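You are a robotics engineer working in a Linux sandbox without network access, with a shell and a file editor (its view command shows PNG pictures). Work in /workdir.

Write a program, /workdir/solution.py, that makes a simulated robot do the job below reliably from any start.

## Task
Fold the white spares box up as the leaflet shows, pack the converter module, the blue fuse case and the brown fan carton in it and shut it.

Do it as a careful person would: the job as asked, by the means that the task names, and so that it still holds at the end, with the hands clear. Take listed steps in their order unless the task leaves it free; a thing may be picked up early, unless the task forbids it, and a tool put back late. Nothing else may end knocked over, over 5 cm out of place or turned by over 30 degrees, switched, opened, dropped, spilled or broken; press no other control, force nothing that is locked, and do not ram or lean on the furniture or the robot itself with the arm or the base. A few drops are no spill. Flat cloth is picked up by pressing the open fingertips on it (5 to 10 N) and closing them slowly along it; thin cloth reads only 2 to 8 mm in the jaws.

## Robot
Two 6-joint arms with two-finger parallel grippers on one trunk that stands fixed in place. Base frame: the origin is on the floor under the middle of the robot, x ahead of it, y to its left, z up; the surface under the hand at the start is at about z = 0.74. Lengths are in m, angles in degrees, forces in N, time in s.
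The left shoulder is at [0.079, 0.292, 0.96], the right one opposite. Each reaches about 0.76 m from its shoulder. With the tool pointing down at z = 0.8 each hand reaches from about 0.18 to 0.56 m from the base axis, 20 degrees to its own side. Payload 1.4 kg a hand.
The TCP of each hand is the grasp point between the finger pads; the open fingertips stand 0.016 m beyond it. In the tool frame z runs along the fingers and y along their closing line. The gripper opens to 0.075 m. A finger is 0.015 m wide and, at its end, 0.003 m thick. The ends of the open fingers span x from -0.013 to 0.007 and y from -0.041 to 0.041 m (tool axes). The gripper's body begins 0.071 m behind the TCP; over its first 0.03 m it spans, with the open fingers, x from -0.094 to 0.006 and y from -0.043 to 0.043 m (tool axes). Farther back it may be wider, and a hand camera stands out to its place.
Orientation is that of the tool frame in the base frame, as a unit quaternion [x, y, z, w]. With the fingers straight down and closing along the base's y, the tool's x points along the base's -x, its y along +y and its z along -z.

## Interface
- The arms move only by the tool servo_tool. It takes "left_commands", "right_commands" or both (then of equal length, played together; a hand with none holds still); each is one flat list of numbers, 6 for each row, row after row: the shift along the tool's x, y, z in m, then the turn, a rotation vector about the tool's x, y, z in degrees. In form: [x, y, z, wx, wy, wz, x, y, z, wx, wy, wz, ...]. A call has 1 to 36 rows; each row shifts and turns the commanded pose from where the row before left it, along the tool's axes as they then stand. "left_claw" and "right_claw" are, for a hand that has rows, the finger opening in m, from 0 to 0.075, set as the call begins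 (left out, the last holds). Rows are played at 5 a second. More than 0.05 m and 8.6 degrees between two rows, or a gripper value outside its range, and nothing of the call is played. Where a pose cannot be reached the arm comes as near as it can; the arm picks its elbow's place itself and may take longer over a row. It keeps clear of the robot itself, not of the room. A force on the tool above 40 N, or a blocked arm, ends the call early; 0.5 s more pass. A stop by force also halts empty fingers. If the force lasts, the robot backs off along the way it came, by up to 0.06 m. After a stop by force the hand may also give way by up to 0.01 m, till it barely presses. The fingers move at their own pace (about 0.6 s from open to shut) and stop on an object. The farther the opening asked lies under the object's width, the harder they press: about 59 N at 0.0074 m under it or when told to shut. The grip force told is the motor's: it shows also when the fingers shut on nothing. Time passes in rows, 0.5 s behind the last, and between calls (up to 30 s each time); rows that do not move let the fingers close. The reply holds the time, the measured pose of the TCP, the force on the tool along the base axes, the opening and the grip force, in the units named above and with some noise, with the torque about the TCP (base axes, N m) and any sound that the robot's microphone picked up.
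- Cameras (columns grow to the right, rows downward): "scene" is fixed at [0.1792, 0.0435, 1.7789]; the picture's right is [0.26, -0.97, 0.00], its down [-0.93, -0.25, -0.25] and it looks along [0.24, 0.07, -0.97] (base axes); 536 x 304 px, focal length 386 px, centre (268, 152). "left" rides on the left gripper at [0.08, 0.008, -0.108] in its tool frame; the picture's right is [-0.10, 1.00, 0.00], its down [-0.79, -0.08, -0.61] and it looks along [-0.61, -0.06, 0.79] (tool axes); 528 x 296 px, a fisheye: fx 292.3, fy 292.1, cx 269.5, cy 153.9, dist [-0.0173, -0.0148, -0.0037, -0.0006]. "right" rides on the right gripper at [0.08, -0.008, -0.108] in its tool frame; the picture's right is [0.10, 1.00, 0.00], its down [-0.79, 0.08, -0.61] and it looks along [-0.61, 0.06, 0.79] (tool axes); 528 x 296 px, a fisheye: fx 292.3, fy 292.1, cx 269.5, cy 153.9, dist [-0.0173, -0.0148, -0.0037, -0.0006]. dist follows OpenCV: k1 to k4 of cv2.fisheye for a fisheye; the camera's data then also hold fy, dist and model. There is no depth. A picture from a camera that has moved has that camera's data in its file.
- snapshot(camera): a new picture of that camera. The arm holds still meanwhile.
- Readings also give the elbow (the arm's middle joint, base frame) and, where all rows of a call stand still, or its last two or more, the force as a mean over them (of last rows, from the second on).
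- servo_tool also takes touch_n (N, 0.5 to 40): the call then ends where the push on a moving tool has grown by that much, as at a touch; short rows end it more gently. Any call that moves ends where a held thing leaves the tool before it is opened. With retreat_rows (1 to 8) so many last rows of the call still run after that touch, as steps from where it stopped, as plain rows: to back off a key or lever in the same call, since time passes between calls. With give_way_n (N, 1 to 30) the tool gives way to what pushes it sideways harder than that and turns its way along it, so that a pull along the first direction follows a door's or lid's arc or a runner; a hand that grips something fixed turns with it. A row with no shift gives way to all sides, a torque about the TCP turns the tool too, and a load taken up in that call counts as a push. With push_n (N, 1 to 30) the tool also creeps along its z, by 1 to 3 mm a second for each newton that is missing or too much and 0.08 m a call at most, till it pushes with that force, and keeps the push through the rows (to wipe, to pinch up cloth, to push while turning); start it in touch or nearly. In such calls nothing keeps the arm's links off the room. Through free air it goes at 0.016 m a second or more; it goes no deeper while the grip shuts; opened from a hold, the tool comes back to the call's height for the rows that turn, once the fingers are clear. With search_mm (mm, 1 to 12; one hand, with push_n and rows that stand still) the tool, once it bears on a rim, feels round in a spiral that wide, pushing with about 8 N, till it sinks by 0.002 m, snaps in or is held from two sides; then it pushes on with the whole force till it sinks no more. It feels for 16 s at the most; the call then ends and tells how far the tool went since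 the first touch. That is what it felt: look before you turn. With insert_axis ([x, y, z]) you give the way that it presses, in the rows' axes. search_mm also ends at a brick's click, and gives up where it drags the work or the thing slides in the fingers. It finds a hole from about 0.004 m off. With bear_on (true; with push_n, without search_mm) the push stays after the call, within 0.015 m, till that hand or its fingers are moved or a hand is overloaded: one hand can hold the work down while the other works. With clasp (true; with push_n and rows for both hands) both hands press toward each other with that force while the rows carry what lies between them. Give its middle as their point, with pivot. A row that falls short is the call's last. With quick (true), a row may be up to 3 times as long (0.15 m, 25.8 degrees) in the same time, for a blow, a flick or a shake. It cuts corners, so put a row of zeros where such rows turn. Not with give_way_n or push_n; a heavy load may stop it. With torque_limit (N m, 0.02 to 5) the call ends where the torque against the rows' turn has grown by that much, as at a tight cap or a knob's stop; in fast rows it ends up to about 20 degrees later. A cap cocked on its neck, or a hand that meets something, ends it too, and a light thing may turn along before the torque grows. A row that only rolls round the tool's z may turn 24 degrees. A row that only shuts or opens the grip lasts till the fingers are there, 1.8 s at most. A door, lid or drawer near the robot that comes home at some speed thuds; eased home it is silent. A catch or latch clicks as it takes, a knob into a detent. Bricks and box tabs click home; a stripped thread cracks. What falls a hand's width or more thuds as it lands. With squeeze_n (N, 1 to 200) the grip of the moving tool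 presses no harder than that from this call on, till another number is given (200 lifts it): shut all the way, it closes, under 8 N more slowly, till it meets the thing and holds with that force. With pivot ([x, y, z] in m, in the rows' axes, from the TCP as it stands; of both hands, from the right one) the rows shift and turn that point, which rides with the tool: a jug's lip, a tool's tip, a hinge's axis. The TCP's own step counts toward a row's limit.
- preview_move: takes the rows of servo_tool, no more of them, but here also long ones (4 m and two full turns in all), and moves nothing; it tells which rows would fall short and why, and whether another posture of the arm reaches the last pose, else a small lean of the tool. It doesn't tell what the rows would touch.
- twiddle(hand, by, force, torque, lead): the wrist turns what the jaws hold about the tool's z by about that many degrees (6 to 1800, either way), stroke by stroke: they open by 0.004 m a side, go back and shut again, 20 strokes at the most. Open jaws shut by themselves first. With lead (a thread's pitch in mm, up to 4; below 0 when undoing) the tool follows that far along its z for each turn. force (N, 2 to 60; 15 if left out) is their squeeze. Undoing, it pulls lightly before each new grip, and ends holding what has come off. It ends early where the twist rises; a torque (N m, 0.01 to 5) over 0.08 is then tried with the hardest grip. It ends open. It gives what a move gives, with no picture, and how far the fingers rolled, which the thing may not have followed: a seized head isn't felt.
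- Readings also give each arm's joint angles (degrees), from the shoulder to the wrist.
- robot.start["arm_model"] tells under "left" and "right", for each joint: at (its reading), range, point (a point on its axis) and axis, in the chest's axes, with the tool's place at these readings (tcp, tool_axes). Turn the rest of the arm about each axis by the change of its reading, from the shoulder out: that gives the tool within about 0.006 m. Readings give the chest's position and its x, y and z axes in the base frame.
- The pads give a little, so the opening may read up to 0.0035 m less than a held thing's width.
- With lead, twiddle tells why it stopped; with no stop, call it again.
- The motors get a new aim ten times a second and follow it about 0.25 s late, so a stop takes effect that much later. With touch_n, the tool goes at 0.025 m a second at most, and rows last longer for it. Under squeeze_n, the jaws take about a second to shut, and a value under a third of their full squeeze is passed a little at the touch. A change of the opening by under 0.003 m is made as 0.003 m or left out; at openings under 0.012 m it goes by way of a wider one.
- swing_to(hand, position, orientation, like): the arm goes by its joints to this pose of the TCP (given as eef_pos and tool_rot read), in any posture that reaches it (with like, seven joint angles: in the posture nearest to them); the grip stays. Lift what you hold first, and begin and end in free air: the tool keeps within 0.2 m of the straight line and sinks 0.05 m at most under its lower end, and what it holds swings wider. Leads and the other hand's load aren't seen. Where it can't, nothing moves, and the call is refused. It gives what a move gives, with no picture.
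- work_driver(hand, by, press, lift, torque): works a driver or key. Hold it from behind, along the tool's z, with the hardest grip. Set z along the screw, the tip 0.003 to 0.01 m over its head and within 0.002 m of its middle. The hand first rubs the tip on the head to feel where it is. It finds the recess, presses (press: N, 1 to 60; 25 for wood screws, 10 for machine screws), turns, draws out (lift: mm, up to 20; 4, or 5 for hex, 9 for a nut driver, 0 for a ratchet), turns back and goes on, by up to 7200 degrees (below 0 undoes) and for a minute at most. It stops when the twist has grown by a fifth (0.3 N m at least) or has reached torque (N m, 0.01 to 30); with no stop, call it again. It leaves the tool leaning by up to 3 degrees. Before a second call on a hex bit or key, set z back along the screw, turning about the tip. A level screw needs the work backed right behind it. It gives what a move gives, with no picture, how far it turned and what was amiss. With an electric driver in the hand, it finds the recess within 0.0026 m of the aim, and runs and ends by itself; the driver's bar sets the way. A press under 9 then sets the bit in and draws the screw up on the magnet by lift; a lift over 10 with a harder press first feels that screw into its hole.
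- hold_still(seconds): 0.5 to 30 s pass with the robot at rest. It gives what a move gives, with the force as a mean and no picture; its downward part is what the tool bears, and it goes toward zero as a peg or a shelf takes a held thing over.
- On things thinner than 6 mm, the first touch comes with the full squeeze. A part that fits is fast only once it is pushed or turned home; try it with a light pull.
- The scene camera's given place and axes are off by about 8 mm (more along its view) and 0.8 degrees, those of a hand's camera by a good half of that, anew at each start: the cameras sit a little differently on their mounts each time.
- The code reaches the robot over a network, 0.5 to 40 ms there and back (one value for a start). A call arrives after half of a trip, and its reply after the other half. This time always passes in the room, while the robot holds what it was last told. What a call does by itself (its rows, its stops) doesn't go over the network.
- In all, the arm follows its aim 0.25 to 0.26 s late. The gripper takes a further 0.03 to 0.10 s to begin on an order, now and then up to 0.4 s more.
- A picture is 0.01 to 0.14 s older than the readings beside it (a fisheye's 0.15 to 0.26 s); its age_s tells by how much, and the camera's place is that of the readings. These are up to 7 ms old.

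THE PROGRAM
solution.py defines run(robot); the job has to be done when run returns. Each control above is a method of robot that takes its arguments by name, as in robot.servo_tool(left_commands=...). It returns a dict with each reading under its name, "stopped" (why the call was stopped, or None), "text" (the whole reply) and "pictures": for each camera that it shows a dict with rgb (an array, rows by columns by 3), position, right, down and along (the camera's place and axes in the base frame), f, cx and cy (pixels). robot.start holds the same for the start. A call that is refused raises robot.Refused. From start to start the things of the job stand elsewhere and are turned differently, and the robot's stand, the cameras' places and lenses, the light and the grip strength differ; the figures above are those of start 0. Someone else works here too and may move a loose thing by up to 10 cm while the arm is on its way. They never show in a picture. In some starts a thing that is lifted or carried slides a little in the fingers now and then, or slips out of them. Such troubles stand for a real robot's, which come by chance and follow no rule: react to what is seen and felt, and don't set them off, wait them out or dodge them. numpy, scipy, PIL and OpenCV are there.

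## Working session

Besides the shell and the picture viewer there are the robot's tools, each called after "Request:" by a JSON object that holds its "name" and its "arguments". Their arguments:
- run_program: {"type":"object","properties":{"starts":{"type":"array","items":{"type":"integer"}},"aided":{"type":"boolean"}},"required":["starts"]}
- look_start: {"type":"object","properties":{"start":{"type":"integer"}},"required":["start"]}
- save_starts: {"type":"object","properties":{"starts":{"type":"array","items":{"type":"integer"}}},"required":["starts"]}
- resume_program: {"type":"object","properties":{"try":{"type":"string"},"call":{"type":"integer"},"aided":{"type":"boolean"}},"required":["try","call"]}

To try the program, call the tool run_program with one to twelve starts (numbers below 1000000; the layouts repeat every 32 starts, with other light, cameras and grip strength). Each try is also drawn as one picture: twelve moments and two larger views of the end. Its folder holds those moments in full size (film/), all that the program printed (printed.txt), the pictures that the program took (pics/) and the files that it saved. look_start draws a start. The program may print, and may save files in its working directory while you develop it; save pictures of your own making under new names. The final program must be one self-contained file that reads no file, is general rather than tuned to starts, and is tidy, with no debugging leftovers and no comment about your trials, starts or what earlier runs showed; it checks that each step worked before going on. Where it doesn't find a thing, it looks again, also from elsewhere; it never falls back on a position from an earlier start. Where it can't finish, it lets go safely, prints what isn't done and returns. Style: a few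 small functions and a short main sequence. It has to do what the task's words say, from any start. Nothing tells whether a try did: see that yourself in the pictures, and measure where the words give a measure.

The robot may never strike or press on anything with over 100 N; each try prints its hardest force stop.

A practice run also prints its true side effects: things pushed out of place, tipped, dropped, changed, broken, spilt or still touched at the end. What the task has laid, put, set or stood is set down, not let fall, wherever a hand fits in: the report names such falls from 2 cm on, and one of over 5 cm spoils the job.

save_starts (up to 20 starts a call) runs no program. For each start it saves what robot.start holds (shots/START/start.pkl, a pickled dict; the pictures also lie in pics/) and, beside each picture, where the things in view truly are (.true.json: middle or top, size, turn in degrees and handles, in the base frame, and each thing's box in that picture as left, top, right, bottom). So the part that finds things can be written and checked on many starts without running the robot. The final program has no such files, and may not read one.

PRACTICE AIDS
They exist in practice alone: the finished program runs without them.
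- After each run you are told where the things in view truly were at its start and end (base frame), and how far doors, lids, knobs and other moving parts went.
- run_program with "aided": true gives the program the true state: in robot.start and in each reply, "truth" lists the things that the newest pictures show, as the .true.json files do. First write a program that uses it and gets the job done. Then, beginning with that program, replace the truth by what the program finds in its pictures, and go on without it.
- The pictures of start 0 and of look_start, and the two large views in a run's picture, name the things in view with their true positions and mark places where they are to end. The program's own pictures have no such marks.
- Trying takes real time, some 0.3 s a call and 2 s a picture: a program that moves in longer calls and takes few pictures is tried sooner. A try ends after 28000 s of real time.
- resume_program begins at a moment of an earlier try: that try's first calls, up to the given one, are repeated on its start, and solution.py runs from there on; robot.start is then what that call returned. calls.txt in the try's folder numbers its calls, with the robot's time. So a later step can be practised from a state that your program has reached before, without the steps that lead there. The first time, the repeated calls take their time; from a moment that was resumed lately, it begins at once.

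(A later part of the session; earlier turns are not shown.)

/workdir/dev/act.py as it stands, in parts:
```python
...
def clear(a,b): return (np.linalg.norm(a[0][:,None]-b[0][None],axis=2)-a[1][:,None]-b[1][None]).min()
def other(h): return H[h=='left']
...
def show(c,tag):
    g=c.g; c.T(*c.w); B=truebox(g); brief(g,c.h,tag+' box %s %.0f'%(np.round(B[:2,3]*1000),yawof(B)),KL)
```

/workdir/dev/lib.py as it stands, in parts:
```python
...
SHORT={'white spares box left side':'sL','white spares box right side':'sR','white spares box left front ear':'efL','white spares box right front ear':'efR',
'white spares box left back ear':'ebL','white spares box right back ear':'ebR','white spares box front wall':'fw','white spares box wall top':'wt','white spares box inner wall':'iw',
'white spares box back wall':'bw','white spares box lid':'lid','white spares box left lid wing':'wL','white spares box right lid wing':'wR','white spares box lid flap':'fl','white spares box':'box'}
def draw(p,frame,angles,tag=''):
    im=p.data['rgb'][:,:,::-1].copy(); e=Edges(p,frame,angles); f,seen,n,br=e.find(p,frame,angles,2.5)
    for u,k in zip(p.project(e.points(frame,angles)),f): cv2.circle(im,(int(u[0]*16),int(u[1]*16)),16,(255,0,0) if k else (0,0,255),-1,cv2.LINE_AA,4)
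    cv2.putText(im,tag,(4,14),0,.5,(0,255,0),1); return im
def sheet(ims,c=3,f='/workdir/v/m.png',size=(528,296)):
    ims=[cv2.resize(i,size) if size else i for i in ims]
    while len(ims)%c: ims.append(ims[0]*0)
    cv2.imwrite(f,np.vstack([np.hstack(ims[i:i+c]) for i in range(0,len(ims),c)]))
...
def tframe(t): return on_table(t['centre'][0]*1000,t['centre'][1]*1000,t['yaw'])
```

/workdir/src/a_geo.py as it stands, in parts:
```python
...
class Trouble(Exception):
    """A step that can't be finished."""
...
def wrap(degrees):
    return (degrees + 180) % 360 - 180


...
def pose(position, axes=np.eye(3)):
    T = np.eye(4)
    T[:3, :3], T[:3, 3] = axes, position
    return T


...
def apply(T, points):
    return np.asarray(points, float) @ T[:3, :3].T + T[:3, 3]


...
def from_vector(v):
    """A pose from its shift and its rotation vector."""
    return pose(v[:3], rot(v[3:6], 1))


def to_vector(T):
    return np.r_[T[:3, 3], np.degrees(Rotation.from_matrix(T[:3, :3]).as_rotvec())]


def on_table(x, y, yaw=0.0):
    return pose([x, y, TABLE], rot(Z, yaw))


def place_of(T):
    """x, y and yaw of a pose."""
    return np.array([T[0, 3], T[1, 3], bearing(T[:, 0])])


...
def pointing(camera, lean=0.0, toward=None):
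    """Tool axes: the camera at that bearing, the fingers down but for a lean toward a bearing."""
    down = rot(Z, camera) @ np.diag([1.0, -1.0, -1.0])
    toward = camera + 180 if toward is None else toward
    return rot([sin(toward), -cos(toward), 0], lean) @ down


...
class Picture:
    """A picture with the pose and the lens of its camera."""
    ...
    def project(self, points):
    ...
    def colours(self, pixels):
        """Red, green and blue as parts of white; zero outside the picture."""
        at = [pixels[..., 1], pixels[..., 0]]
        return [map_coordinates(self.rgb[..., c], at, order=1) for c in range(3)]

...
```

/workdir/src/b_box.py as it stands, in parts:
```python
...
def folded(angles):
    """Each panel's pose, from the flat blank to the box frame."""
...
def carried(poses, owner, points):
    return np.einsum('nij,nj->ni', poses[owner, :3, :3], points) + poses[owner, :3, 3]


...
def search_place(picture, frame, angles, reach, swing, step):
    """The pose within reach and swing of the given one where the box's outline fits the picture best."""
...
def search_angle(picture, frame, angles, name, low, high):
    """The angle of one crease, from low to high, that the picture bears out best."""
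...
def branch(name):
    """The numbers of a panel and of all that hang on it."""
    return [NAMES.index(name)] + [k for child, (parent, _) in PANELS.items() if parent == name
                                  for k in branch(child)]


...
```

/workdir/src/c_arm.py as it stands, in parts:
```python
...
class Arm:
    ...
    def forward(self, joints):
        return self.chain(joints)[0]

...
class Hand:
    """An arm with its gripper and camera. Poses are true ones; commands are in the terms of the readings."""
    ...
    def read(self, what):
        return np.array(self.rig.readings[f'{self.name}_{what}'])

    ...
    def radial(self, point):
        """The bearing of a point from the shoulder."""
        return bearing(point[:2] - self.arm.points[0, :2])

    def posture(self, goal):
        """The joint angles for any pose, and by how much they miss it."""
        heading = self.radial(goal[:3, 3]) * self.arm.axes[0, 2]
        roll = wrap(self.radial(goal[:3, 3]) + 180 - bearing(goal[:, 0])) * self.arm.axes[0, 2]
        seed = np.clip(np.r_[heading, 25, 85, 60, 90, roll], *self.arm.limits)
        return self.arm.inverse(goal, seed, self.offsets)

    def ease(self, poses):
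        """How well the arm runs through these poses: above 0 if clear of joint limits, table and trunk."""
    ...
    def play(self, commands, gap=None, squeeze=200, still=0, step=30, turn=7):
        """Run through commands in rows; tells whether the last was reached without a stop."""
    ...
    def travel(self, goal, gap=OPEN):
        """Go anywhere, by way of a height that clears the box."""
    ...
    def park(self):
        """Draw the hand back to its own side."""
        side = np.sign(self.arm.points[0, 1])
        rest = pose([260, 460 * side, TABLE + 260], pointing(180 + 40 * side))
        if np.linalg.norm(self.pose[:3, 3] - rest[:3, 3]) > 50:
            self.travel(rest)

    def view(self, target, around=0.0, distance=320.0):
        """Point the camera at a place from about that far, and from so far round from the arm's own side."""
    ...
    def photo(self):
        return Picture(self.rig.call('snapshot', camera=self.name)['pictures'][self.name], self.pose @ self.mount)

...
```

```bash
cd /workdir; cat > src/d_rig.py <<'E'


# ---------------------------------------------------------------- the robot and what it knows

class Rig:
    """Both hands, and the box as it was last seen."""

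    def __init__(self, robot):
        self.robot, self.readings = robot, robot.start
        self.left, self.right = self.hands = [Hand(self, name, robot.start) for name in ('left', 'right')]
        self.frame, self.angles = on_table(430, 190), dict.fromkeys(NAMES[1:], 0.0)

    def call(self, tool, **arguments):
        reply = getattr(self.robot, tool)(**arguments)
        if 'clock' in reply:
            self.readings = reply
        return reply

    def wait(self, seconds):
        self.call('hold_still', seconds=seconds)

    def scene(self):
        return Picture(self.call('snapshot', camera='scene')['pictures']['scene'])

    def after_stop(self, stopped):
        """A stop takes the push off both hands: a hand that holds the box down takes it up again."""
        for hand, wanted in [(hand, hand.command) for hand in self.hands]:
            hand.command = hand.reading
            if hand is not stopped and hand.holding:
                holder, hand.holding = (hand, wanted), False
        ...

    def height(self):
        """How high the box stands over the table."""
        return max(45, carried(folded(self.angles), OWNER, RIM)[:, 2].max())

    def see(self, picture, creases=(), tilt=1.0):
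        """Find the box in a picture, and the angles of creases (name, least, most) that were just worked."""
        unsure = [k for name, _, _ in creases for k in branch(name)]
        level = on_table(*place_of(self.frame))
        for reach, swing, step in ((0, 0, 0), (30, 8, 5), (130, 28, 10)):
            frame = search_place(picture, level, self.angles, reach, swing, step) if reach else level
            frame, angles, count, share = fit_box(picture, frame, self.angles, (16, 11, 7, 4, 2.5), unsure, tilt)
            for name, least, most in creases:
                angles[name] = search_angle(picture, frame, angles, name, least, most)
            if creases:
                frame, angles, count, share = fit_box(picture, frame, angles, (4, 2.5), (), tilt)
            if count >= 55 and share >= 0.65:
                self.frame, self.angles = frame, angles
                return True
        return False

    def look(self, hand, *creases):
        """Find the box with a hand's camera, from elsewhere if need be; the hand keeps its place over the box."""
        stance, gap, seen = inv(self.frame) @ hand.pose, hand.gap, False
        for around in (0, 45, -45, 0, 0):
            seen |= self.see(hand.photo(), creases)
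            if not seen:
                hand.view(self.frame[:3, 3], around, 380)
            elif np.linalg.norm(self.frame[:3] @ stance[:, 3] - hand.pose[:3, 3]) < 30:
                return
            else:
                hand.travel(self.frame @ stance, gap)
        raise Trouble('the box is not to be seen')


def find_blank(rig):
    """Find the flat blank anywhere in the scene picture; the picture is given back."""
    picture = rig.scene()
    frame = search_place(picture, on_table(430, 190), rig.angles, 224, 180, 16)
    frame = search_place(picture, frame, rig.angles, 20, 8, 5)
    picture.blank, _, count, _ = fit_box(picture, frame, rig.angles, (5, 3, 2))
    rig.frame = on_table(*place_of(picture.blank))
    return picture if count >= 130 else None


def align_camera(hand, pictures):
    """Shift the camera's mount so that the fingertips are expected where they show."""
    brightest = np.max([picture.rgb.max(axis=2) for picture in pictures], axis=0)
    lens = Picture(pictures[0].data, hand.mount)
    ends = []
    for column, row in lens.project(SEEN_TIPS).astype(int) - 32:
        patch = cv2.resize(brightest[row:row + 72, column:column + 64], None, fx=4, fy=4)
        dark, bright = np.percentile(patch, (3, 60))
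        count, labels = cv2.connectedComponents((patch < dark + 0.45 * (bright - dark)).astype(np.uint8))
        rows, columns = np.nonzero(labels == 1 + np.bincount(labels[-1], minlength=count + 1)[1:].argmax())
        end = np.array([columns[rows < rows.min() + 8].mean() + 0.5, rows.min()])
        ends.append(end / 4 - 0.5 + (column, row))
    shift = least_squares(lambda v: (lens.project(SEEN_TIPS + v) - ends).ravel(), np.zeros(3)).x
    hand.mount = pose(-shift) @ hand.mount


def calibrate(rig, hand, doubt):
    """Find an arm's joint offsets from pictures of the flat blank, whose place is known to within doubt."""
    def misfit(v):
        box = on_table(*known + v[6:])
        errors = [to_vector(inv(box @ camera @ inv(hand.mount)) @ hand.arm.forward(joints + v[:6]))
                  for joints, camera in views]
        return np.r_[np.ravel(errors * np.array([1, 1, 1, 3, 3, 3])) / 2, v[:6] / 3, v[6:] / doubt]

    def solve():
        v = least_squares(misfit, np.r_[hand.offsets, 0, 0, 0], loss='soft_l1').x
        hand.offsets, rig.frame = v[:6], on_table(*known + v[6:])

    known, views, pictures = place_of(rig.frame), [], []
    for around, distance in ((0, 360), (60, 270), (-60, 270), (0, 240), (30, 330), (-30, 330), (0, 420)):
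        target = rig.frame[:3, 3] - rot(Z, hand.radial(rig.frame[:3, 3])) @ X * 50
        if len(views) < 4 and hand.view(target, around, distance):
            picture = hand.photo()
            if rig.see(picture, tilt=1.5 if views else 5.0):
                pictures.append(picture)
                views.append((hand.joints - hand.offsets, inv(rig.frame) @ picture.camera))
                solve()
    if len(views) < 3:
        raise Trouble(f'the {hand.name} camera does not find the blank')
    align_camera(hand, pictures)
    solve()
    for picture, (_, camera) in zip(pictures, views):
        picture.camera = rig.frame @ camera
    return pictures
E
python3 - <<'E'
s=open('/workdir/src/d_rig.py').read()
a=s.index('        for hand, wanted in'); b=s.index('    def height')
s=s[:a]+'''        other = self.left if stopped is self.right else self.right
        wanted, holding = other.command, other.holding
        for hand in self.hands:
            hand.command, hand.holding = hand.reading, False
        other.holding = holding and other.play([wanted])

'''+s[b:]
open('/workdir/src/d_rig.py','w').write(s)
E
cat > dev/wrap.py <<'E'
exec(open('/workdir/dev/lib.py').read())
import traceback
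TRUTH={}; LOG=[]; PICS=[]; N=[0]; FRESH=set(); T0=time.time(); VERB=[0]
def note(r):
    if r.get('truth') is not None: FRESH.clear()
    for t in r.get('truth') or []:
        k=SHORT.get(t['name'],t['name']); TRUTH[k]=t; FRESH.add(k)
def tang(keys=None,fresh=True): return ' '.join('%s %.0f'%(k,t['now']) for k,t in TRUTH.items() if 'now' in t and (k in keys.split() if keys else abs(t['now'])>1.5) and (k in FRESH or not fresh))
_call=Rig.call
def call(self,tool,**kw):
    r=_call(self,tool,**kw); N[0]+=1; note(r)
    st=r.get('stopped') or ' '.join(k+str(v)[:150] for k,v in r.items() if 'out of reach' in k)
    if st: print(N[0],'STOP',st.split(';')[0][:200],[f.name+':%d'%f.lineno for f in traceback.extract_stack()[-5:-2]])
    LOG.append(dict(n=N[0],tool=tool,kw={k:v for k,v in kw.items() if 'commands' not in k},r={k:v for k,v in r.items() if k not in('pictures','text','truth')},poses=[h.pose for h in self.hands],cmds=[h.command for h in self.hands],
        ang={k:t['now'] for k,t in TRUTH.items() if 'now' in t and k in FRESH},box=TRUTH.get('box'),frame=self.frame,by=[f.name for f in traceback.extract_stack()[-7:-1]]))
    if tool=='snapshot':
        c=kw['camera']; h={h.name:h for h in self.hands}.get(c)
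        PICS.append(dict(n=N[0],cam=c,data=r['pictures'][c],camera=None if h is None else h.pose@h.mount,pose=None if h is None else h.pose,truth={k:TRUTH[k] for k in FRESH},frame=self.frame,angles=dict(self.angles)))
    return r
Rig.call=call
_fit=fit_box; FITS=[]
def fit_box(*a,**k):
    r=_fit(*a,**k); FITS.append(r); return r
_see=Rig.see
def see(self,picture,creases=(),**k):
    FITS.clear(); ok=_see(self,picture,creases,**k); PICS[-1].update(ok=ok,creases=creases,fit=FITS[-1]); e=''; bad=not ok or len(FITS)>(2 if creases else 1)
    if 'box' in FRESH:
        d=to_vector(inv(tframe(TRUTH['box']))@self.frame); e='err '+str(d)
        w=['%s %.0f/%.0f'%(ABB[n],a,TRUTH[ABB[n]]['now']) for n,a in self.angles.items() if ABB[n] in FRESH and (abs(a-TRUTH[ABB[n]]['now'])>4 or n in [c[0] for c in creases])]
        e+=' '+' '.join(w)
    else: e=' '.join('%s %.0f'%(ABB[c[0]],self.angles[c[0]]) for c in creases)
    if bad or creases or VERB[0]: print(N[0],PICS[-1]['cam'][0],'see' if ok else 'MISS',[(f[2],round(float(f[3]),2)) for f in FITS[-(9 if bad else 1):]],np.round(place_of(self.frame)),e)
    return ok
Rig.see=see
def save(rig,tag):
    robot=rig.robot; rig.robot=None; rd=rig.readings; rig.readings=None
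    st=dict(rig={k:v for k,v in rig.__dict__.items() if k not in('left','right','hands')},hands=[{k:v for k,v in h.__dict__.items() if k not in('rig','arm')} for h in rig.hands],arms=[h.arm.__dict__ for h in rig.hands],n=N[0],truth=TRUTH)
    pickle.dump(st,open('state_%d.pkl'%N[0],'wb')); rig.robot=robot; rig.readings=rd
    print('##',N[0],tag,'t=%.0f real %.0f'%(rd['clock'],time.time()-T0),tang(fresh=False))
def restore(robot,run,n):
    st=pickle.load(open(glob.glob('/workdir/runs/%s*/state_%d.pkl'%(run,n))[0],'rb')); rig=Rig.__new__(Rig); rig.__dict__.update(st['rig']); rig.robot=robot; rig.hands=[]
    for d,a in zip(st['hands'],st['arms']):
        h=Hand.__new__(Hand); h.__dict__.update(d); h.rig=rig; h.arm=Arm.__new__(Arm); h.arm.__dict__.update(a); rig.hands.append(h)
    rig.left,rig.right=rig.hands; N[0]=n; TRUTH.update(st['truth']); rig.readings=robot.start; note(robot.start)
    if 'clock' not in robot.start: rig.readings=[l['r'] for l in pickle.load(open(glob.glob('/workdir/runs/%s*/log.pkl'%run)[0],'rb'))['log'] if l['n']<=n and 'clock' in l['r']][-1]
    return rig
def dump():
    for p in PICS:
        p['data']=dict(p['data']); p['data']['rgb']=cv2.imencode('.png',p['data']['rgb'])[1]
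    pickle.dump(dict(log=LOG,pics=PICS),open('log.pkl','wb'))
E
cat >> dev/lib.py <<'E'
def load(run):
    L=pickle.load(open(glob.glob('/workdir/runs/%s*/log.pkl'%run)[0],'rb'))
    for p in L['pics']:
        p['data']['rgb']=cv2.imdecode(p['data']['rgb'],1); p['pic']=Picture(p['data'],p['camera'])
    return L
E
cat > solution.py <<'E'
exec(open('/workdir/dev/wrap.py').read())
def run(robot):
    try: main(robot)
    finally: dump()
def main(robot):
    rig=Rig(robot); VERB[0]=1
    for h in rig.hands: h.park()
    scene=find_blank(rig); print('blank',scene is not None,place_of(rig.frame))
    calibrate(rig,rig.left,(15,15,1)); rig.left.park(); print(rig.left.offsets,place_of(rig.frame))
    calibrate(rig,rig.right,(3,3,.5)); print(rig.right.offsets,place_of(rig.frame),place_of(tframe(TRUTH['box']))); save(rig,'cal')
    for tgt,ar in(((480,-140,TABLE),0),((330,-150,TABLE),60)):
        print(rig.right.view(np.array(tgt),ar,440)); rig.right.photo()
    for k in list(TRUTH):
        if k[:2] in('co','bl','br'):
            if rig.right.view(np.array(TRUTH[k]['centre'])*1000,0,230): rig.right.photo()
    save(rig,'end')
E
python3 - <<'E'
exec(open('/workdir/dev/wrap.py').read())
class R: start=pickle.load(open('/workdir/shots/0/start.pkl','rb'))
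rig=Rig(R); h=rig.left; print(h.pose,h.reading,h.joints); t=time.time(); print(h.posture(h.pose),rig.right.posture(rig.right.pose),time.time()-t)
for h,s in zip(rig.hands,(1,-1)):
    T=pose([260, 460 * s, TABLE + 260], pointing(180 + 40 * s)); print(h.posture(T),h.ease([T]))
E
```

```text
[[ -1.    0.    0.  361.3]
 [  0.    1.   -0.  160.4]
 [ -0.    0.   -1.  952.6]
 [  0.    0.    0.    1. ]] [[ -1.    0.    0.  361.3]
 [  0.    1.   -0.  160.4]
 [ -0.    0.   -1.  952.6]
 [  0.    0.    0.    1. ]] [22.1 22.1 84.2 73.4 90.1 22. ]
(array([22.1, 22.1, 84.3, 73.3, 90.1, 22. ]), np.float64(0.021630906195841904)) (array([28.6, 11.6, 84.5, 83.3, 89.7, 28.4]), np.float64(0.0019135044700786601)) 0.0031468868255615234
(array([-38.8,   6.2,  93.5,  80.3,  90. ,   1.1]), np.float64(0.0016596169296712222)) 5.696688481031373
(array([-38.9,   6.2,  93.5,  80.3,  90. ,   1.1]), np.float64(0.0016822571020775282)) 5.697431681172461
```

Request:
{"name": "run_program", "arguments": {"starts": [9,6,10,18], "aided": true}}

```text
start 9: the program crashed; ended at 15 s after 9 calls; force stops 0; side effects: none; picture: runs/077_start9/film.png
truly, at the start (base frame, m): white spares box middle [0.366, 0.229, 0.741], turned 13.0 degrees; converter module middle [0.618, -0.066, 0.749], turned 46.0 degrees; white spares box inside top [0.366, 0.23, 0.743], turned 13.0 degrees; blue fuse case middle [0.422, -0.051, 0.749], turned 16.0 degrees; brown fan carton middle [0.454, -0.134, 0.749], turned 173.0 degrees; white spares box back wall middle [0.343, 0.334, 0.741], turned to -0.0 degrees (shut 90.0, open 0.0); white spares box front wall middle [0.39, 0.123, 0.741], turned to -0.0 degrees (shut 90.0, open 0.0); white spares box left side middle [0.241, 0.201, 0.741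], turned to -0.0 degrees (shut 90.0, open 0.0); white spares box right side middle [0.491, 0.257, 0.741], turned to 0.0 degrees (shut 90.0, open 0.0); white spares box wall top middle [0.397, 0.094, 0.741], turned to -0.0 degrees (shut 90.0, open 0.0); white spares box left back ear middle [0.218, 0.305, 0.741], turned to 0.0 degrees (shut 90.0, open 0.0); white spares box right back ear middle [0.468, 0.362, 0.741], turned to 0.0 degrees (shut 90.0, open 0.0); white spares box left front ear middle [0.265, 0.096, 0.741], turned to -0.0 degrees (shut 90.0, open 0.0); white spares box inner wall middle [0.403, 0.065, 0.741], turned to -0.0 degrees (shut 90.0, open 0.0); white spares box right front ear middle [0.515, 0.152, 0.741], turned to -0.0 degrees (shut 90.0, open 0.0); white spares box lid middle [0.32, 0.435, 0.741], turned to -0.0 degrees (shut 90.0, open 0.0)
truly, at the end (base frame, m): white spares box middle [0.366, 0.229, 0.741], turned 13.0 degrees; converter module middle [0.618, -0.066, 0.749], turned 46.0 degrees; white spares box inside top [0.366, 0.23, 0.743], turned 13.0 degrees; blue fuse case middle [0.422, -0.051, 0.749], turned 16.0 degrees; brown fan carton middle [0.454, -0.134, 0.749], turned 173.0 degrees; white spares box left back ear middle [0.218, 0.305, 0.741], turned to 0.0 degrees (shut 90.0, open 0.0); white spares box left side middle [0.241, 0.201, 0.741], turned to -0.0 degrees (shut 90.0, open 0.0); white spares box left lid wing middle [0.205, 0.412, 0.741], turned to 0.0 degrees (shut 90.0, open 0.0); white spares box back wall middle [0.343, 0.334, 0.741], turned to -0.0 degrees (shut 90.0, open 0.0); white spares box lid middle [0.32, 0.435, 0.741], turned to -0.0 degrees (shut 90.0, open 0.0); white spares box left front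 ear middle [0.265, 0.096, 0.741], turned to -0.0 degrees (shut 90.0, open 0.0); white spares box lid flap middle [0.298, 0.531, 0.741], turned to 0.0 degrees (shut 90.0, open 0.0); white spares box front wall middle [0.39, 0.123, 0.741], turned to -0.0 degrees (shut 90.0, open 0.0); white spares box wall top middle [0.397, 0.094, 0.741], turned to -0.0 degrees (shut 90.0, open 0.0); white spares box right back ear middle [0.468, 0.362, 0.741], turned to 0.0 degrees (shut 90.0, open 0.0); white spares box right lid wing middle [0.434, 0.464, 0.741], turned to 0.0 degrees (shut 90.0, open 0.0)
truly, parts that move: white spares box back wall turns from 90 (shut) to 0 (open) degrees: -0 at the start, -0 to -0 on the way, -0 at the end; white spares box front wall turns from 90 (shut) to 0 (open) degrees: -0 at the start, -0 to -0 on the way, -0 at the end; white spares box left side turns from 90 (shut) to 0 (open) degrees: -0 at the start, -0 to -0 on the way, -0 at the end; white spares box right side turns from 90 (shut) to 0 (open) degrees: 0 at the start, 0 to 0 on the way, 0 at the end; white spares box wall top turns from 90 (shut) to 0 (open) degrees: -0 at the start, -0 to -0 on the way, -0 at the end; white spares box left back ear turns from 90 (shut) to 0 (open) degrees: 0 at the start, 0 to 0 on the way, 0 at the end; white spares box right back ear turns from 90 (shut) to 0 (open) degrees: 0 at the start, 0 to 0 on the way, 0 at the end; white spares box left front ear turns from 90 (shut) to 0 (open) degrees: -0 at the start, -0 to -0 on the way, -0 at the end
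blank True [350.  223.8  13.3]
4 STOP left hand out of reach, approached as far as the arm canrow 9 (row 9: the arm would meet the robot's body ['calibrate:714', 'view:541', 'travel:520']
6 STOP left hand out of reach, approached as far as the arm canrow 3 (row 3: the arm would meet the robot's body ['calibrate:714', 'view:541', 'travel:520']
8 STOP left hand out of reach, approached as far as the arm canrow 3 (row 3: the arm would meet the robot's body ['calibrate:714', 'view:541', 'travel:520']
Traceback (most recent call last):
  File "solution.py", line 3, in run
    try: main(robot)
         ~~~~^^^^^^^
  File "solution.py", line 9, in main
    calibrate(rig,rig.left,(15,15,1)); rig.left.park(); print(rig.left.offsets,place_of(rig.frame))
    ~~~~~~~~~^^^^^^^^^^^^^^^^^^^^^^^^
  File "ALL", line 714, in calibrate
  File "ALL", line 541, in view
  File "ALL", line 523, in travel
<run_path>.Trouble: the left hand can't get to where it is needed

start 6: the program ran to its end; ended at 63 s after 30 calls; force stops 0; side effects: none; picture: runs/077_start6/film.png
truly, at the start (base frame, m): white spares box middle [0.381, 0.34, 0.741], turned -29.0 degrees; converter module middle [0.519, -0.032, 0.749], turned -93.0 degrees; white spares box inside top [0.382, 0.342, 0.743], turned -29.0 degrees; blue fuse case middle [0.361, -0.171, 0.749], turned -147.0 degrees; brown fan carton middle [0.375, -0.019, 0.749], turned -35.0 degrees; white spares box front wall middle [0.329, 0.245, 0.741], turned to -0.0 degrees (shut 90.0, open 0.0); white spares box wall top middle [0.315, 0.219, 0.741], turned to -0.0 degrees (shut 90.0, open 0.0); white spares box inner wall middle [0.301, 0.193, 0.741], turned to -0.0 degrees (shut 90.0, open 0.0); white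 spares box left front ear middle [0.217, 0.307, 0.741], turned to -0.0 degrees (shut 90.0, open 0.0); white spares box right front ear middle [0.442, 0.185, 0.741], turned to -0.0 degrees (shut 90.0, open 0.0); white spares box left side middle [0.269, 0.402, 0.741], turned to 0.0 degrees (shut 90.0, open 0.0); white spares box right side middle [0.494, 0.279, 0.741], turned to 0.0 degrees (shut 90.0, open 0.0); white spares box back wall middle [0.433, 0.435, 0.741], turned to -0.0 degrees (shut 90.0, open 0.0); white spares box left back ear middle [0.32, 0.496, 0.741], turned to 0.0 degrees (shut 90.0, open 0.0); white spares box right back ear middle [0.545, 0.374, 0.741], turned to 0.0 degrees (shut 90.0, open 0.0); leaflet middle [0.684, 0.256, 0.873], turned -101.0 degrees
truly, at the end (base frame, m): white spares box middle [0.381, 0.34, 0.741], turned -29.0 degrees; converter module middle [0.519, -0.032, 0.749], turned -93.0 degrees; white spares box inside top [0.382, 0.342, 0.743], turned -29.0 degrees; blue fuse case middle [0.361, -0.171, 0.749], turned -147.0 degrees; brown fan carton middle [0.375, -0.019, 0.749], turned -35.0 degrees; white spares box left side middle [0.269, 0.402, 0.741], turned to 0.0 degrees (shut 90.0, open 0.0); white spares box left back ear middle [0.32, 0.496, 0.741], turned to 0.0 degrees (shut 90.0, open 0.0); white spares box inner wall middle [0.301, 0.193, 0.741], turned to -0.0 degrees (shut 90.0, open 0.0); white spares box right front ear middle [0.442, 0.185, 0.741], turned to -0.0 degrees (shut 90.0, open 0.0); white spares box wall top middle [0.315, 0.219, 0.741], turned to -0.0 degrees (shut 90.0, open 0.0); white spares box back wall middle [0.433, 0.435, 0.741], turned to -0.0 degrees (shut 90.0, open 0.0);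 white spares box left front ear middle [0.217, 0.307, 0.741], turned to -0.0 degrees (shut 90.0, open 0.0); white spares box left lid wing middle [0.381, 0.585, 0.741], turned to 0.0 degrees (shut 90.0, open 0.0); white spares box front wall middle [0.329, 0.245, 0.741], turned to -0.0 degrees (shut 90.0, open 0.0); white spares box lid middle [0.482, 0.526, 0.741], turned to 0.0 degrees (shut 90.0, open 0.0); white spares box right side middle [0.494, 0.279, 0.741], turned to 0.0 degrees (shut 90.0, open 0.0)
truly, parts that move: white spares box front wall turns from 90 (shut) to 0 (open) degrees: -0 at the start, -0 to -0 on the way, -0 at the end; white spares box wall top turns from 90 (shut) to 0 (open) degrees: -0 at the start, -0 to -0 on the way, -0 at the end; white spares box inner wall turns from 90 (shut) to 0 (open) degrees: -0 at the start, -0 to -0 on the way, -0 at the end; white spares box left front ear turns from 90 (shut) to 0 (open) degrees: -0 at the start, -0 to -0 on the way, -0 at the end; white spares box right front ear turns from 90 (shut) to 0 (open) degrees: -0 at the start, -0 to -0 on the way, -0 at the end; white spares box left side turns from 90 (shut) to 0 (open) degrees: 0 at the start, 0 to 0 on the way, 0 at the end; white spares box right side turns from 90 (shut) to 0 (open) degrees: 0 at the start, 0 to 0 on the way, 0 at the end; white spares box back wall turns from 90 (shut) to 0 (open) degrees: -0 at the start, -0 to -0 on the way, -0 at the end
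blank True [395.9 343.4 -28. ]
5 l see [(200, 0.81)] [389. 346. -30.] err [ 4.3  9.2 18.4  3.  -2.6 -0.7] 
7 l see [(145, 0.77)] [371. 338. -28.] err [-7.4 -6.3 -3.  -0.2 -0.2  0.9] 
9 l see [(169, 0.75)] [361. 352. -28.] err [-23.1   0.6  -0.7   0.3  -0.3   1. ] 
11 l see [(215, 0.85)] [355. 341. -28.] err [-23.4 -11.6   0.7   0.1  -0.    0.9] 
[-0.3  0.   1.   3.  -0.5  1.1] [362.3 340.9 -28. ]
14 r see [(140, 0.52), (210, 0.86)] [390. 338. -32.] err [ 9.3  2.7  7.9  0.5 -0.4 -2.5] 
16 r see [(262, 0.81)] [362. 345. -28.] err [-18.7  -4.6  -3.9  -0.7   0.1   0.6] 
18 r see [(244, 0.88)] [363. 346. -28.] err [-19.   -3.2   4.5   0.2   0.1   1.3] 
20 r see [(212, 0.75)] [363. 346. -28.] err [-19.   -3.1   1.4  -0.    0.2   0.7] 
[ 1.1 -0.3  2.5 -1.4 -0.9 -2.6] [364.8 346.5 -27.8] [381. 340. -29.]
## 20 cal t=46 real 33 
True
True
## 30 end t=63 real 46

start 10: the program ran to its end; ended at 61 s after 30 calls; force stops 0; side effects: none; picture: runs/077_start10/film.png
truly, at the start (base frame, m): white spares box middle [0.458, 0.269, 0.741], turned -3.0 degrees; converter module middle [0.35, -0.024, 0.749], turned 77.0 degrees; white spares box inside top [0.458, 0.271, 0.743], turned -3.0 degrees; blue fuse case middle [0.577, 0.02, 0.749], turned -158.0 degrees; brown fan carton middle [0.517, -0.099, 0.749], turned -151.0 degrees; white spares box left front ear middle [0.324, 0.169, 0.741], turned to -0.0 degrees (shut 90.0, open 0.0); white spares box left side middle [0.33, 0.276, 0.741], turned to 0.0 degrees (shut 90.0, open 0.0); white spares box front wall middle [0.452, 0.161, 0.741], turned to -0.0 degrees (shut 90.0, open 0.0); white spares box wall top middle [0.45, 0.131, 0.741], turned to -0.0 degrees (shut 90.0, open 0.0);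 white spares box left back ear middle [0.336, 0.384, 0.741], turned to 0.0 degrees (shut 90.0, open 0.0); white spares box inner wall middle [0.448, 0.102, 0.741], turned to -0.0 degrees (shut 90.0, open 0.0); white spares box back wall middle [0.464, 0.377, 0.741], turned to -0.0 degrees (shut 90.0, open 0.0); white spares box right front ear middle [0.579, 0.154, 0.741], turned to -0.0 degrees (shut 90.0, open 0.0); white spares box right side middle [0.586, 0.262, 0.741], turned to 0.0 degrees (shut 90.0, open 0.0); white spares box left lid wing middle [0.353, 0.49, 0.741], turned to 0.0 degrees (shut 90.0, open 0.0); white spares box lid middle [0.47, 0.48, 0.741], turned to 0.0 degrees (shut 90.0, open 0.0)
truly, at the end (base frame, m): white spares box middle [0.458, 0.269, 0.741], turned -3.0 degrees; converter module middle [0.35, -0.024, 0.749], turned 77.0 degrees; white spares box inside top [0.458, 0.271, 0.743], turned -3.0 degrees; blue fuse case middle [0.577, 0.02, 0.749], turned -158.0 degrees; brown fan carton middle [0.517, -0.099, 0.749], turned -151.0 degrees; white spares box inner wall middle [0.448, 0.102, 0.741], turned to -0.0 degrees (shut 90.0, open 0.0); white spares box wall top middle [0.45, 0.131, 0.741], turned to -0.0 degrees (shut 90.0, open 0.0); white spares box left lid wing middle [0.353, 0.49, 0.741], turned to 0.0 degrees (shut 90.0, open 0.0); white spares box left back ear middle [0.336, 0.384, 0.741], turned to 0.0 degrees (shut 90.0, open 0.0); white spares box front wall middle [0.452, 0.161, 0.741], turned to -0.0 degrees (shut 90.0, open 0.0); white spares box right front ear middle [0.579, 0.154, 0.741], turned to -0.0 degrees (shut 90.0, open 0.0); white spares box left side middle [0.33, 0.276, 0.741], turned to 0.0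 degrees (shut 90.0, open 0.0); white spares box lid middle [0.47, 0.48, 0.741], turned to 0.0 degrees (shut 90.0, open 0.0); white spares box back wall middle [0.464, 0.377, 0.741], turned to -0.0 degrees (shut 90.0, open 0.0); white spares box left front ear middle [0.324, 0.169, 0.741], turned to -0.0 degrees (shut 90.0, open 0.0); white spares box lid flap middle [0.475, 0.578, 0.741], turned to 0.0 degrees (shut 90.0, open 0.0)
truly, parts that move: white spares box left front ear turns from 90 (shut) to 0 (open) degrees: -0 at the start, -0 to -0 on the way, -0 at the end; white spares box left side turns from 90 (shut) to 0 (open) degrees: 0 at the start, 0 to 0 on the way, 0 at the end; white spares box front wall turns from 90 (shut) to 0 (open) degrees: -0 at the start, -0 to -0 on the way, -0 at the end; white spares box wall top turns from 90 (shut) to 0 (open) degrees: -0 at the start, -0 to -0 on the way, -0 at the end; white spares box left back ear turns from 90 (shut) to 0 (open) degrees: 0 at the start, 0 to 0 on the way, 0 at the end; white spares box inner wall turns from 90 (shut) to 0 (open) degrees: -0 at the start, -0 to -0 on the way, -0 at the end; white spares box back wall turns from 90 (shut) to 0 (open) degrees: -0 at the start, -0 to -0 on the way, -0 at the end; white spares box right front ear turns from 90 (shut) to 0 (open) degrees: -0 at the start, -0 to -0 on the way, -0 at the end
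blank True [485.2 283.4  -2. ]
5 l see [(271, 0.83)] [466. 269.  -3.] err [ 8.2  0.8 10.1  0.4 -2.6  0.4] 
7 l see [(153, 0.75)] [459. 271.  -2.] err [ 0.8  2.2  0.2 -0.8 -1.4  1. ] 
9 l see [(158, 0.82)] [446. 281.  -2.] err [-12.5  11.5  -2.6   1.5   0.3   1.3] 
11 l see [(228, 0.87)] [446. 268.  -2.] err [-12.   -1.3  -1.2  -0.2   0.1   1.2] 
[-0.8  0.2  0.4  2.4 -0.3 -0.1] [446.2 274.6  -1.8]
14 r see [(99, 0.72)] [457. 293.  -6.] err [-2.6 24.3 31.9  5.6 -1.9 -2.8] 
16 r see [(200, 0.74)] [452. 270.  -3.] err [-6.1  0.7  3.7  1.6 -1.8  0.3] 
18 r see [(261, 0.82)] [433. 276.  -2.] err [-25.4   5.7   1.6   0.1   0.3   0.5] 
20 r see [(208, 0.75)] [441. 271.  -3.] err [-17.4   0.8   0.3   0.2  -0.6   0. ] 
[-0.4  2.3 -1.7  5.1  0.8 -4. ] [441.  272.7  -2.5] [458. 269.  -3.]
## 20 cal t=45 real 35 
True
True
## 30 end t=61 real 48

start 18: the program ran to its end; ended at 64 s after 30 calls; force stops 0; side effects: none; picture: runs/077_start18/film.png
truly, at the start (base frame, m): white spares box middle [0.455, 0.14, 0.741], turned -30.0 degrees; converter module middle [0.678, 0.03, 0.749], turned -93.0 degrees; white spares box inside top [0.456, 0.141, 0.743], turned -30.0 degrees; blue fuse case middle [0.359, -0.141, 0.749], turned -110.0 degrees; brown fan carton middle [0.497, -0.165, 0.749], turned 82.0 degrees; white spares box inner wall middle [0.371, -0.005, 0.741], turned to -0.0 degrees (shut 90.0, open 0.0); white spares box left front ear middle [0.291, 0.111, 0.741], turned to -0.0 degrees (shut 90.0, open 0.0); white spares box left side middle [0.344, 0.204, 0.741], turned to 0.0 degrees (shut 90.0, open 0.0); white spares box wall top middle [0.386, 0.02, 0.741], turned to -0.0 degrees (shut 90.0, open 0.0); white spares box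 front wall middle [0.401, 0.046, 0.741], turned to -0.0 degrees (shut 90.0, open 0.0); white spares box left back ear middle [0.398, 0.297, 0.741], turned to 0.0 degrees (shut 90.0, open 0.0); white spares box right front ear middle [0.512, -0.017, 0.741], turned to -0.0 degrees (shut 90.0, open 0.0); white spares box back wall middle [0.509, 0.234, 0.741], turned to -0.0 degrees (shut 90.0, open 0.0); white spares box left lid wing middle [0.461, 0.384, 0.741], turned to 0.0 degrees (shut 90.0, open 0.0); white spares box right side middle [0.566, 0.076, 0.741], turned to 0.0 degrees (shut 90.0, open 0.0); white spares box lid middle [0.561, 0.323, 0.741], turned to 0.0 degrees (shut 90.0, open 0.0)
truly, at the end (base frame, m): white spares box middle [0.455, 0.14, 0.741], turned -30.0 degrees; converter module middle [0.678, 0.03, 0.749], turned -93.0 degrees; white spares box inside top [0.456, 0.141, 0.743], turned -30.0 degrees; blue fuse case middle [0.359, -0.141, 0.749], turned -110.0 degrees; brown fan carton middle [0.497, -0.165, 0.749], turned 82.0 degrees; white spares box right front ear middle [0.512, -0.017, 0.741], turned to -0.0 degrees (shut 90.0, open 0.0); white spares box inner wall middle [0.371, -0.005, 0.741], turned to -0.0 degrees (shut 90.0, open 0.0); white spares box wall top middle [0.386, 0.02, 0.741], turned to -0.0 degrees (shut 90.0, open 0.0); white spares box front wall middle [0.401, 0.046, 0.741], turned to -0.0 degrees (shut 90.0, open 0.0); white spares box right side middle [0.566, 0.076, 0.741], turned to 0.0 degrees (shut 90.0, open 0.0); white spares box left lid wing middle [0.461, 0.384, 0.741], turned to 0.0 degrees (shut 90.0, open 0.0); white spares box left back ear middle [0.398, 0.297, 0.741], turned to 0.0 degrees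 (shut 90.0, open 0.0); white spares box left front ear middle [0.291, 0.111, 0.741], turned to -0.0 degrees (shut 90.0, open 0.0); white spares box left side middle [0.344, 0.204, 0.741], turned to 0.0 degrees (shut 90.0, open 0.0); white spares box right back ear middle [0.62, 0.169, 0.741], turned to 0.0 degrees (shut 90.0, open 0.0); white spares box lid middle [0.561, 0.323, 0.741], turned to 0.0 degrees (shut 90.0, open 0.0)
truly, parts that move: white spares box inner wall turns from 90 (shut) to 0 (open) degrees: -0 at the start, -0 to -0 on the way, -0 at the end; white spares box left front ear turns from 90 (shut) to 0 (open) degrees: -0 at the start, -0 to -0 on the way, -0 at the end; white spares box left side turns from 90 (shut) to 0 (open) degrees: 0 at the start, 0 to 0 on the way, 0 at the end; white spares box wall top turns from 90 (shut) to 0 (open) degrees: -0 at the start, -0 to -0 on the way, -0 at the end; white spares box front wall turns from 90 (shut) to 0 (open) degrees: -0 at the start, -0 to -0 on the way, -0 at the end; white spares box left back ear turns from 90 (shut) to 0 (open) degrees: 0 at the start, 0 to 0 on the way, 0 at the end; white spares box right front ear turns from 90 (shut) to 0 (open) degrees: -0 at the start, -0 to -0 on the way, -0 at the end; white spares box back wall turns from 90 (shut) to 0 (open) degrees: -0 at the start, -0 to -0 on the way, -0 at the end
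blank True [477.9 148.  -29.3]
5 l see [(265, 0.87)] [465. 126. -31.] err [16.2 -7.   0.9 -0.6 -2.9 -0.8] 
7 l see [(139, 0.72)] [458. 148. -29.] err [-1.8  8.3  1.7 -0.6 -0.8  0.6] 
9 l see [(127, 0.78)] [458. 142. -29.] err [ 1.8  3.7 -2.4  0.8 -0.2  1. ] 
11 l see [(233, 0.96)] [464. 146. -29.] err [ 4.7  9.3 -1.5  0.1 -0.3  0.8] 
[-0.7  0.2  0.4  2.4  1.2  0.9] [445.  145.9 -29.1]
14 r see [(225, 0.77)] [467. 161. -31.] err [ 0.3 24.5 15.6  2.6 -2.1 -0.5] 
16 r see [(250, 0.81)] [441. 148. -29.] err [-16.1   0.2   3.8   0.4  -0.1   0.5] 
18 r see [(260, 0.8)] [457. 139. -29.] err [ 2.1 -0.2  2.7 -0.1  0.3  0.9] 
20 r see [(163, 0.69)] [451. 146. -29.] err [-6.6  3.4  0.8  0.  -0.3  0.6] 
[-0.4  1.1 -0.   2.3 -1.5 -1.2] [443.5 145.8 -29.4] [455. 140. -30.]
## 20 cal t=49 real 36 
True
True
## 30 end t=64 real 48
```

```bash
cd /workdir; ls -d --time-style=full-iso -l runs/07[7-9]* runs/08*; for d in runs/07[7-9]* runs/08*; do stat -c '%y %n' $d/solution.py $d/printed.txt; done
```

```text
drwxr-xr-x 4 agent agent 4096 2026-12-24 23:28:49.201312249 +0000 runs/077_start10
drwxr-xr-x 4 agent agent 4096 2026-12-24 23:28:47.101312148 +0000 runs/077_start18
drwxr-xr-x 4 agent agent 4096 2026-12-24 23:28:43.925311996 +0000 runs/077_start6
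drwxr-xr-x 4 agent agent 4096 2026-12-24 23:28:11.249310434 +0000 runs/077_start9
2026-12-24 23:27:55.211094749 +0000 runs/077_start10/solution.py
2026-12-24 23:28:43.808868355 +0000 runs/077_start10/printed.txt
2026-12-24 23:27:52.924180111 +0000 runs/077_start18/solution.py
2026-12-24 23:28:42.188955841 +0000 runs/077_start18/printed.txt
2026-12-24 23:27:51.520799250 +0000 runs/077_start6/solution.py
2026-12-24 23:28:38.167406438 +0000 runs/077_start6/printed.txt
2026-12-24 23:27:55.238887230 +0000 runs/077_start9/solution.py
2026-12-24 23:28:05.349885456 +0000 runs/077_start9/printed.txtls: cannot access 'runs/08*': No such file or directory
stat: cannot statx 'runs/08*/solution.py': No such file or directory
stat: cannot statx 'runs/08*/printed.txt': No such file or directory
```

```bash
cd /workdir; cat > /tmp/t2.py <<'E'
exec(open('/workdir/dev/lib.py').read())
for run in('077_start6','077_start10','077_start18'):
    L=load(run); st=pickle.load(open('runs/%s/state_20.pkl'%run,'rb')); B=tframe([p for p in L['pics'] if 'box' in p['truth']][0]['truth']['box'])
    for k,h in enumerate(('left','right')):
        A=Arm.__new__(Arm); A.__dict__.update(st['arms'][k]); M=st['hands'][k]['mount']; V=[]
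        for p in L['pics']:
            if p['cam']==h and p.get('ok'):
                q=np.array(L['log'][p['n']-2]['r'][h+'_joint angles'])[JOINTS]; V.append((q,inv(p['fit'][0])@p['camera']))
        def f(v,mode):
            b=B@from_vector(np.r_[v[6:8],0,0,0,v[8]]*(mode==0)); m=M@from_vector(v[9:15]*(mode==2))
            e=np.array([to_vector(inv(b@c@inv(m))@A.forward(q+v[:6])) for q,c in V])
            return np.r_[(e*[1,1,1,3,3,3]).ravel()/2,v[:6]/3,v[6:9]/[15,15,1],v[9:]/[3,3,3,.6,.6,.6]]
        for mode in(0,1,2):
            r=least_squares(f,np.zeros(15),args=(mode,)); e=r.fun[:-15].reshape(-1,6)*2/[1,1,1,3,3,3]
            print(run,h,mode,'dq',r.x[:6],'box',r.x[6:9],'M',r.x[9:],'rms',np.sqrt((e**2).mean(0)))
        if run.endswith('t6'): print(np.array([q for q,c in V]))
    sheet([draw(p['pic'],*p['fit'][:2]) if 'fit' in p else p['data']['rgb'][:,:,::-1].copy() for p in L['pics']][:12],4,size=(396,222)) if run.endswith('t6') else 0
E
python3 /tmp/t2.py; grep -m1 -o "would meet.*" runs/077_start9/printed.txt; python3 - <<'E'
exec(open('/workdir/dev/lib.py').read())
L=load('077_start9')
for l in L['log'][2:5]: print(l['poses'][0][:3],l['r']['left_joint angles'],[v for k,v in l['r'].items() if 'out of' in k])
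E
```

```text
077_start6 left 0 dq [ 0.4  0.1  1.   3.  -0.5  1. ] box [-14.  -11.4   0.1] M [0. 0. 0. 0. 0. 0.] rms [0.9 0.4 0.4 0.2 0.1 0.1]
077_start6 left 1 dq [ 0.3  3.7 -2.6  2.7 -0.5  0.8] box [0. 0. 0.] M [0. 0. 0. 0. 0. 0.] rms [2.5 1.  2.5 0.3 0.2 0.1]
077_start6 left 2 dq [ 0.4  3.2 -2.2  2.8 -0.4  0.8] box [-0. -0.  0.] M [ 0.8  2.4  2.2  0.1 -0.1 -0.2] rms [0.8 0.8 2.1 0.3 0.2 0.1]
[[-11.8 -16.3 132.7  63.8  89.7  -4.1]
 [  0.1  -1.4 134.9  42.6  90.4  66.7]
 [-16.    2.  132.4  41.7  90.4 -68.8]
 [ -9.3   2.8 138.2  34.6  90.2  -3. ]]
077_start6 right 0 dq [-0.5  0.8  0.3 -0.5 -1.1 -3.1] box [0.8 2.7 0.1] M [0. 0. 0. 0. 0. 0.] rms [0.5 0.8 1.4 0.1 0.1 0.1]
077_start6 right 1 dq [-0.4  0.1  1.7 -1.1 -1.  -2.9] box [0. 0. 0.] M [0. 0. 0. 0. 0. 0.] rms [0.7 0.9 1.5 0.1 0.2 0.1]
077_start6 right 2 dq [-0.4  0.2  1.3 -0.8 -1.1 -2.8] box [ 0. -0. -0.] M [ 0.1 -0.7 -0.1 -0.1 -0.  -0.2] rms [0.6 0.9 1.5 0.  0.1 0.1]
[[ 62.9  51.3  51.1  65.6  89.4  -1.4]
 [ 51.5  56.2  54.7  49.4  75.1 -37.3]
 [ 72.1  58.7  33.6  77.4  98.1  40.3]
 [ 63.   67.6  42.5  45.2  90.9   1.7]]
077_start10 left 0 dq [ 0.3  0.2  0.5  2.4 -0.4 -0. ] box [-13.1  -2.7   0.1] M [0. 0. 0. 0. 0. 0.] rms [0.8 0.4 0.3 0.6 0.6 0.1]
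077_start10 left 1 dq [-0.2  2.6 -2.7  3.  -0.4 -0.7] box [0. 0. 0.] M [0. 0. 0. 0. 0. 0.] rms [1.7 0.9 1.3 0.7 0.6 0.1]
077_start10 left 2 dq [-0.3  2.6 -2.5  3.2 -0.6 -0.7] box [ 0. -0.  0.] M [ 0.3  1.2  0.7 -0.5  0.3  0.3] rms [0.6 0.7 1.4 0.4 0.2 0.1]
077_start10 right 0 dq [-0.3  1.   0.6  4.2  1.1 -2.7] box [-17.9  -2.2  -0.7] M [0. 0. 0. 0. 0. 0.] rms [0.4 1.1 1.1 0.2 0.3 0.2]
077_start10 right 1 dq [-2.   4.  -4.8  6.3  0.5 -5.1] box [0. 0. 0.] M [0. 0. 0. 0. 0. 0.] rms [2.2 1.5 0.7 0.7 0.6 0.1]
077_start10 right 2 dq [-1.8  2.9 -2.7  5.2  1.  -4.9] box [ 0. -0. -0.] M [-2.8  3.4  2.6  0.1  0.4  0.3] rms [0.8 1.  0.8 0.5 0.3 0.2]
077_start18 left 0 dq [0.1 0.1 0.5 2.3 1.3 0.9] box [-11.2  -5.5   0.1] M [0. 0. 0. 0. 0. 0.] rms [0.8 0.8 0.9 0.3 0.3 0.1]
077_start18 left 1 dq [-0.5  2.2 -2.5  3.1  1.3  0.1] box [0. 0. 0.] M [0. 0. 0. 0. 0. 0.] rms [1.8 1.1 1.6 0.4 0.3 0.1]
077_start18 left 2 dq [-0.4  2.2 -2.2  3.   1.3  0.2] box [ 0.  0. -0.] M [ 1.   1.7  0.7 -0.3  0.1 -0. ] rms [0.4 0.7 1.5 0.3 0.2 0.1]
077_start18 right 0 dq [-0.8  0.9  0.2  2.2 -1.4 -0.8] box [-7.9 -2.4 -0.2] M [0. 0. 0. 0. 0. 0.] rms [0.4 0.4 1.2 0.1 0.1 0.1]
077_start18 right 1 dq [-1.7  1.6 -1.   2.5 -1.5 -2. ] box [0. 0. 0.] M [0. 0. 0. 0. 0. 0.] rms [1.5 1.3 1.1 0.3 0.1 0.1]
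077_start18 right 2 dq [-1.6  1.4 -0.5  2.3 -1.5 -1.9] box [ 0. -0.  0.] M [-1.6  1.3  0.7  0.   0.1  0.1] rms [0.4 0.8 1.2 0.2 0.1 0.1]
would meet the robot's body ['calibrate:714', 'view:541', 'travel:520']Traceback (most recent call last):
  File "<stdin>", line 3, in <module>
KeyError: 'left_joint angles'
```

View /workdir/v/m.png

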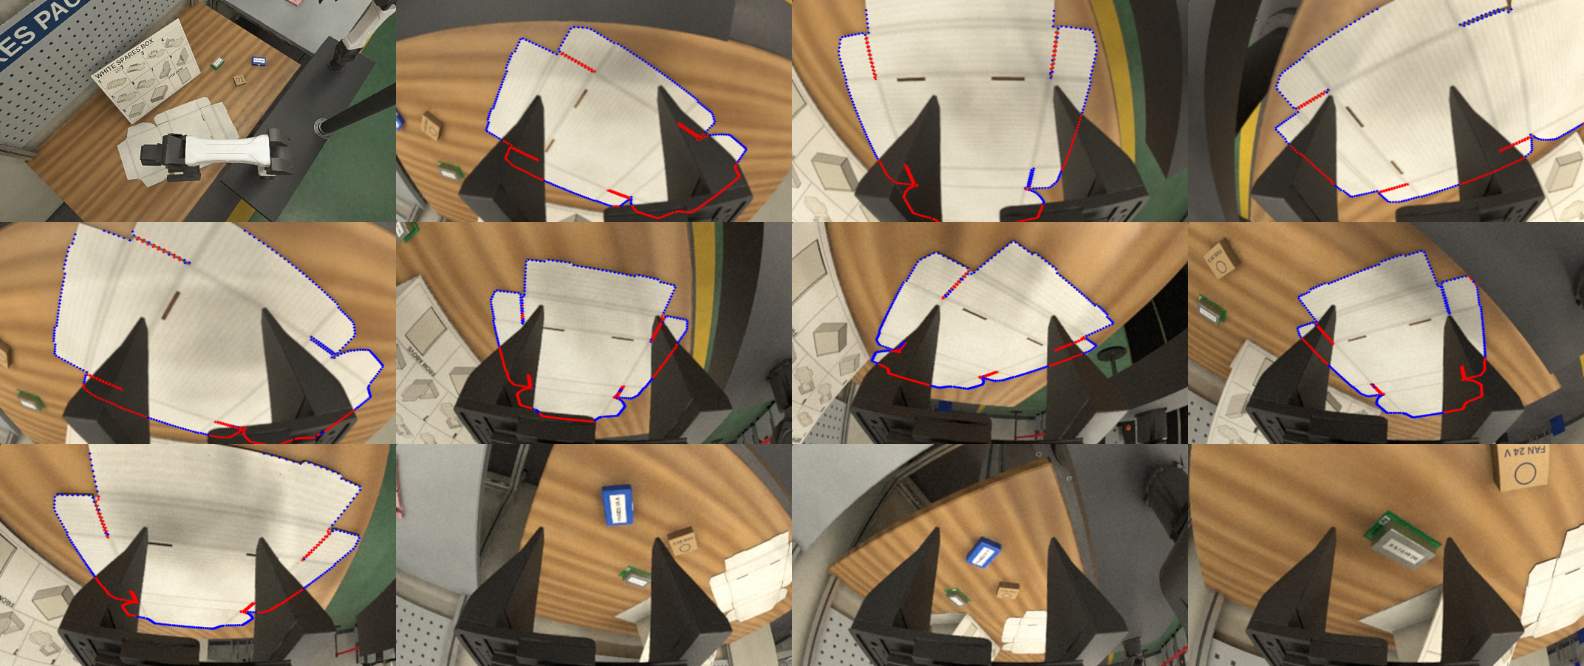

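```bash
cd /workdir; cat > /tmp/t3.py <<'E'
exec(open('/workdir/dev/lib.py').read())
ims=[]
for run in('077_start6','077_start10','077_start18'):
    L=load(run)
    for p in L['pics'][9:]:
        for k,t in p['truth'].items():
            if k[:2] in('co','bl','br'):
                T=tframe(t); g=np.arange(-60,60,.75); P=np.stack(np.meshgrid(g,-g)+(0*np.add.outer(g,g)+18,),-1) if False else np.dstack([*np.meshgrid(g,-g),np.full((160,160),18.)])
                u=p['pic'].project(apply(T,P))
                if u.min()>0 and (u.max((0,1))<[528,296]).all(): ims.append((k,np.linalg.norm(T[:3,3]-p['camera'][:3,3]),np.clip(np.dstack(p['pic'].colours(u))[:,:,::-1]*220,0,255).astype(np.uint8)))
ims.sort(key=lambda a:a[:2]); out=[]
for k,d,im in ims: im=im.copy(); cv2.putText(im,'%d'%d,(2,12),0,.4,(0,255,0)); out.append(im)
sheet(out[:45],9,size=None)
E
python3 /tmp/t3.py
```

```text
(no output)
```

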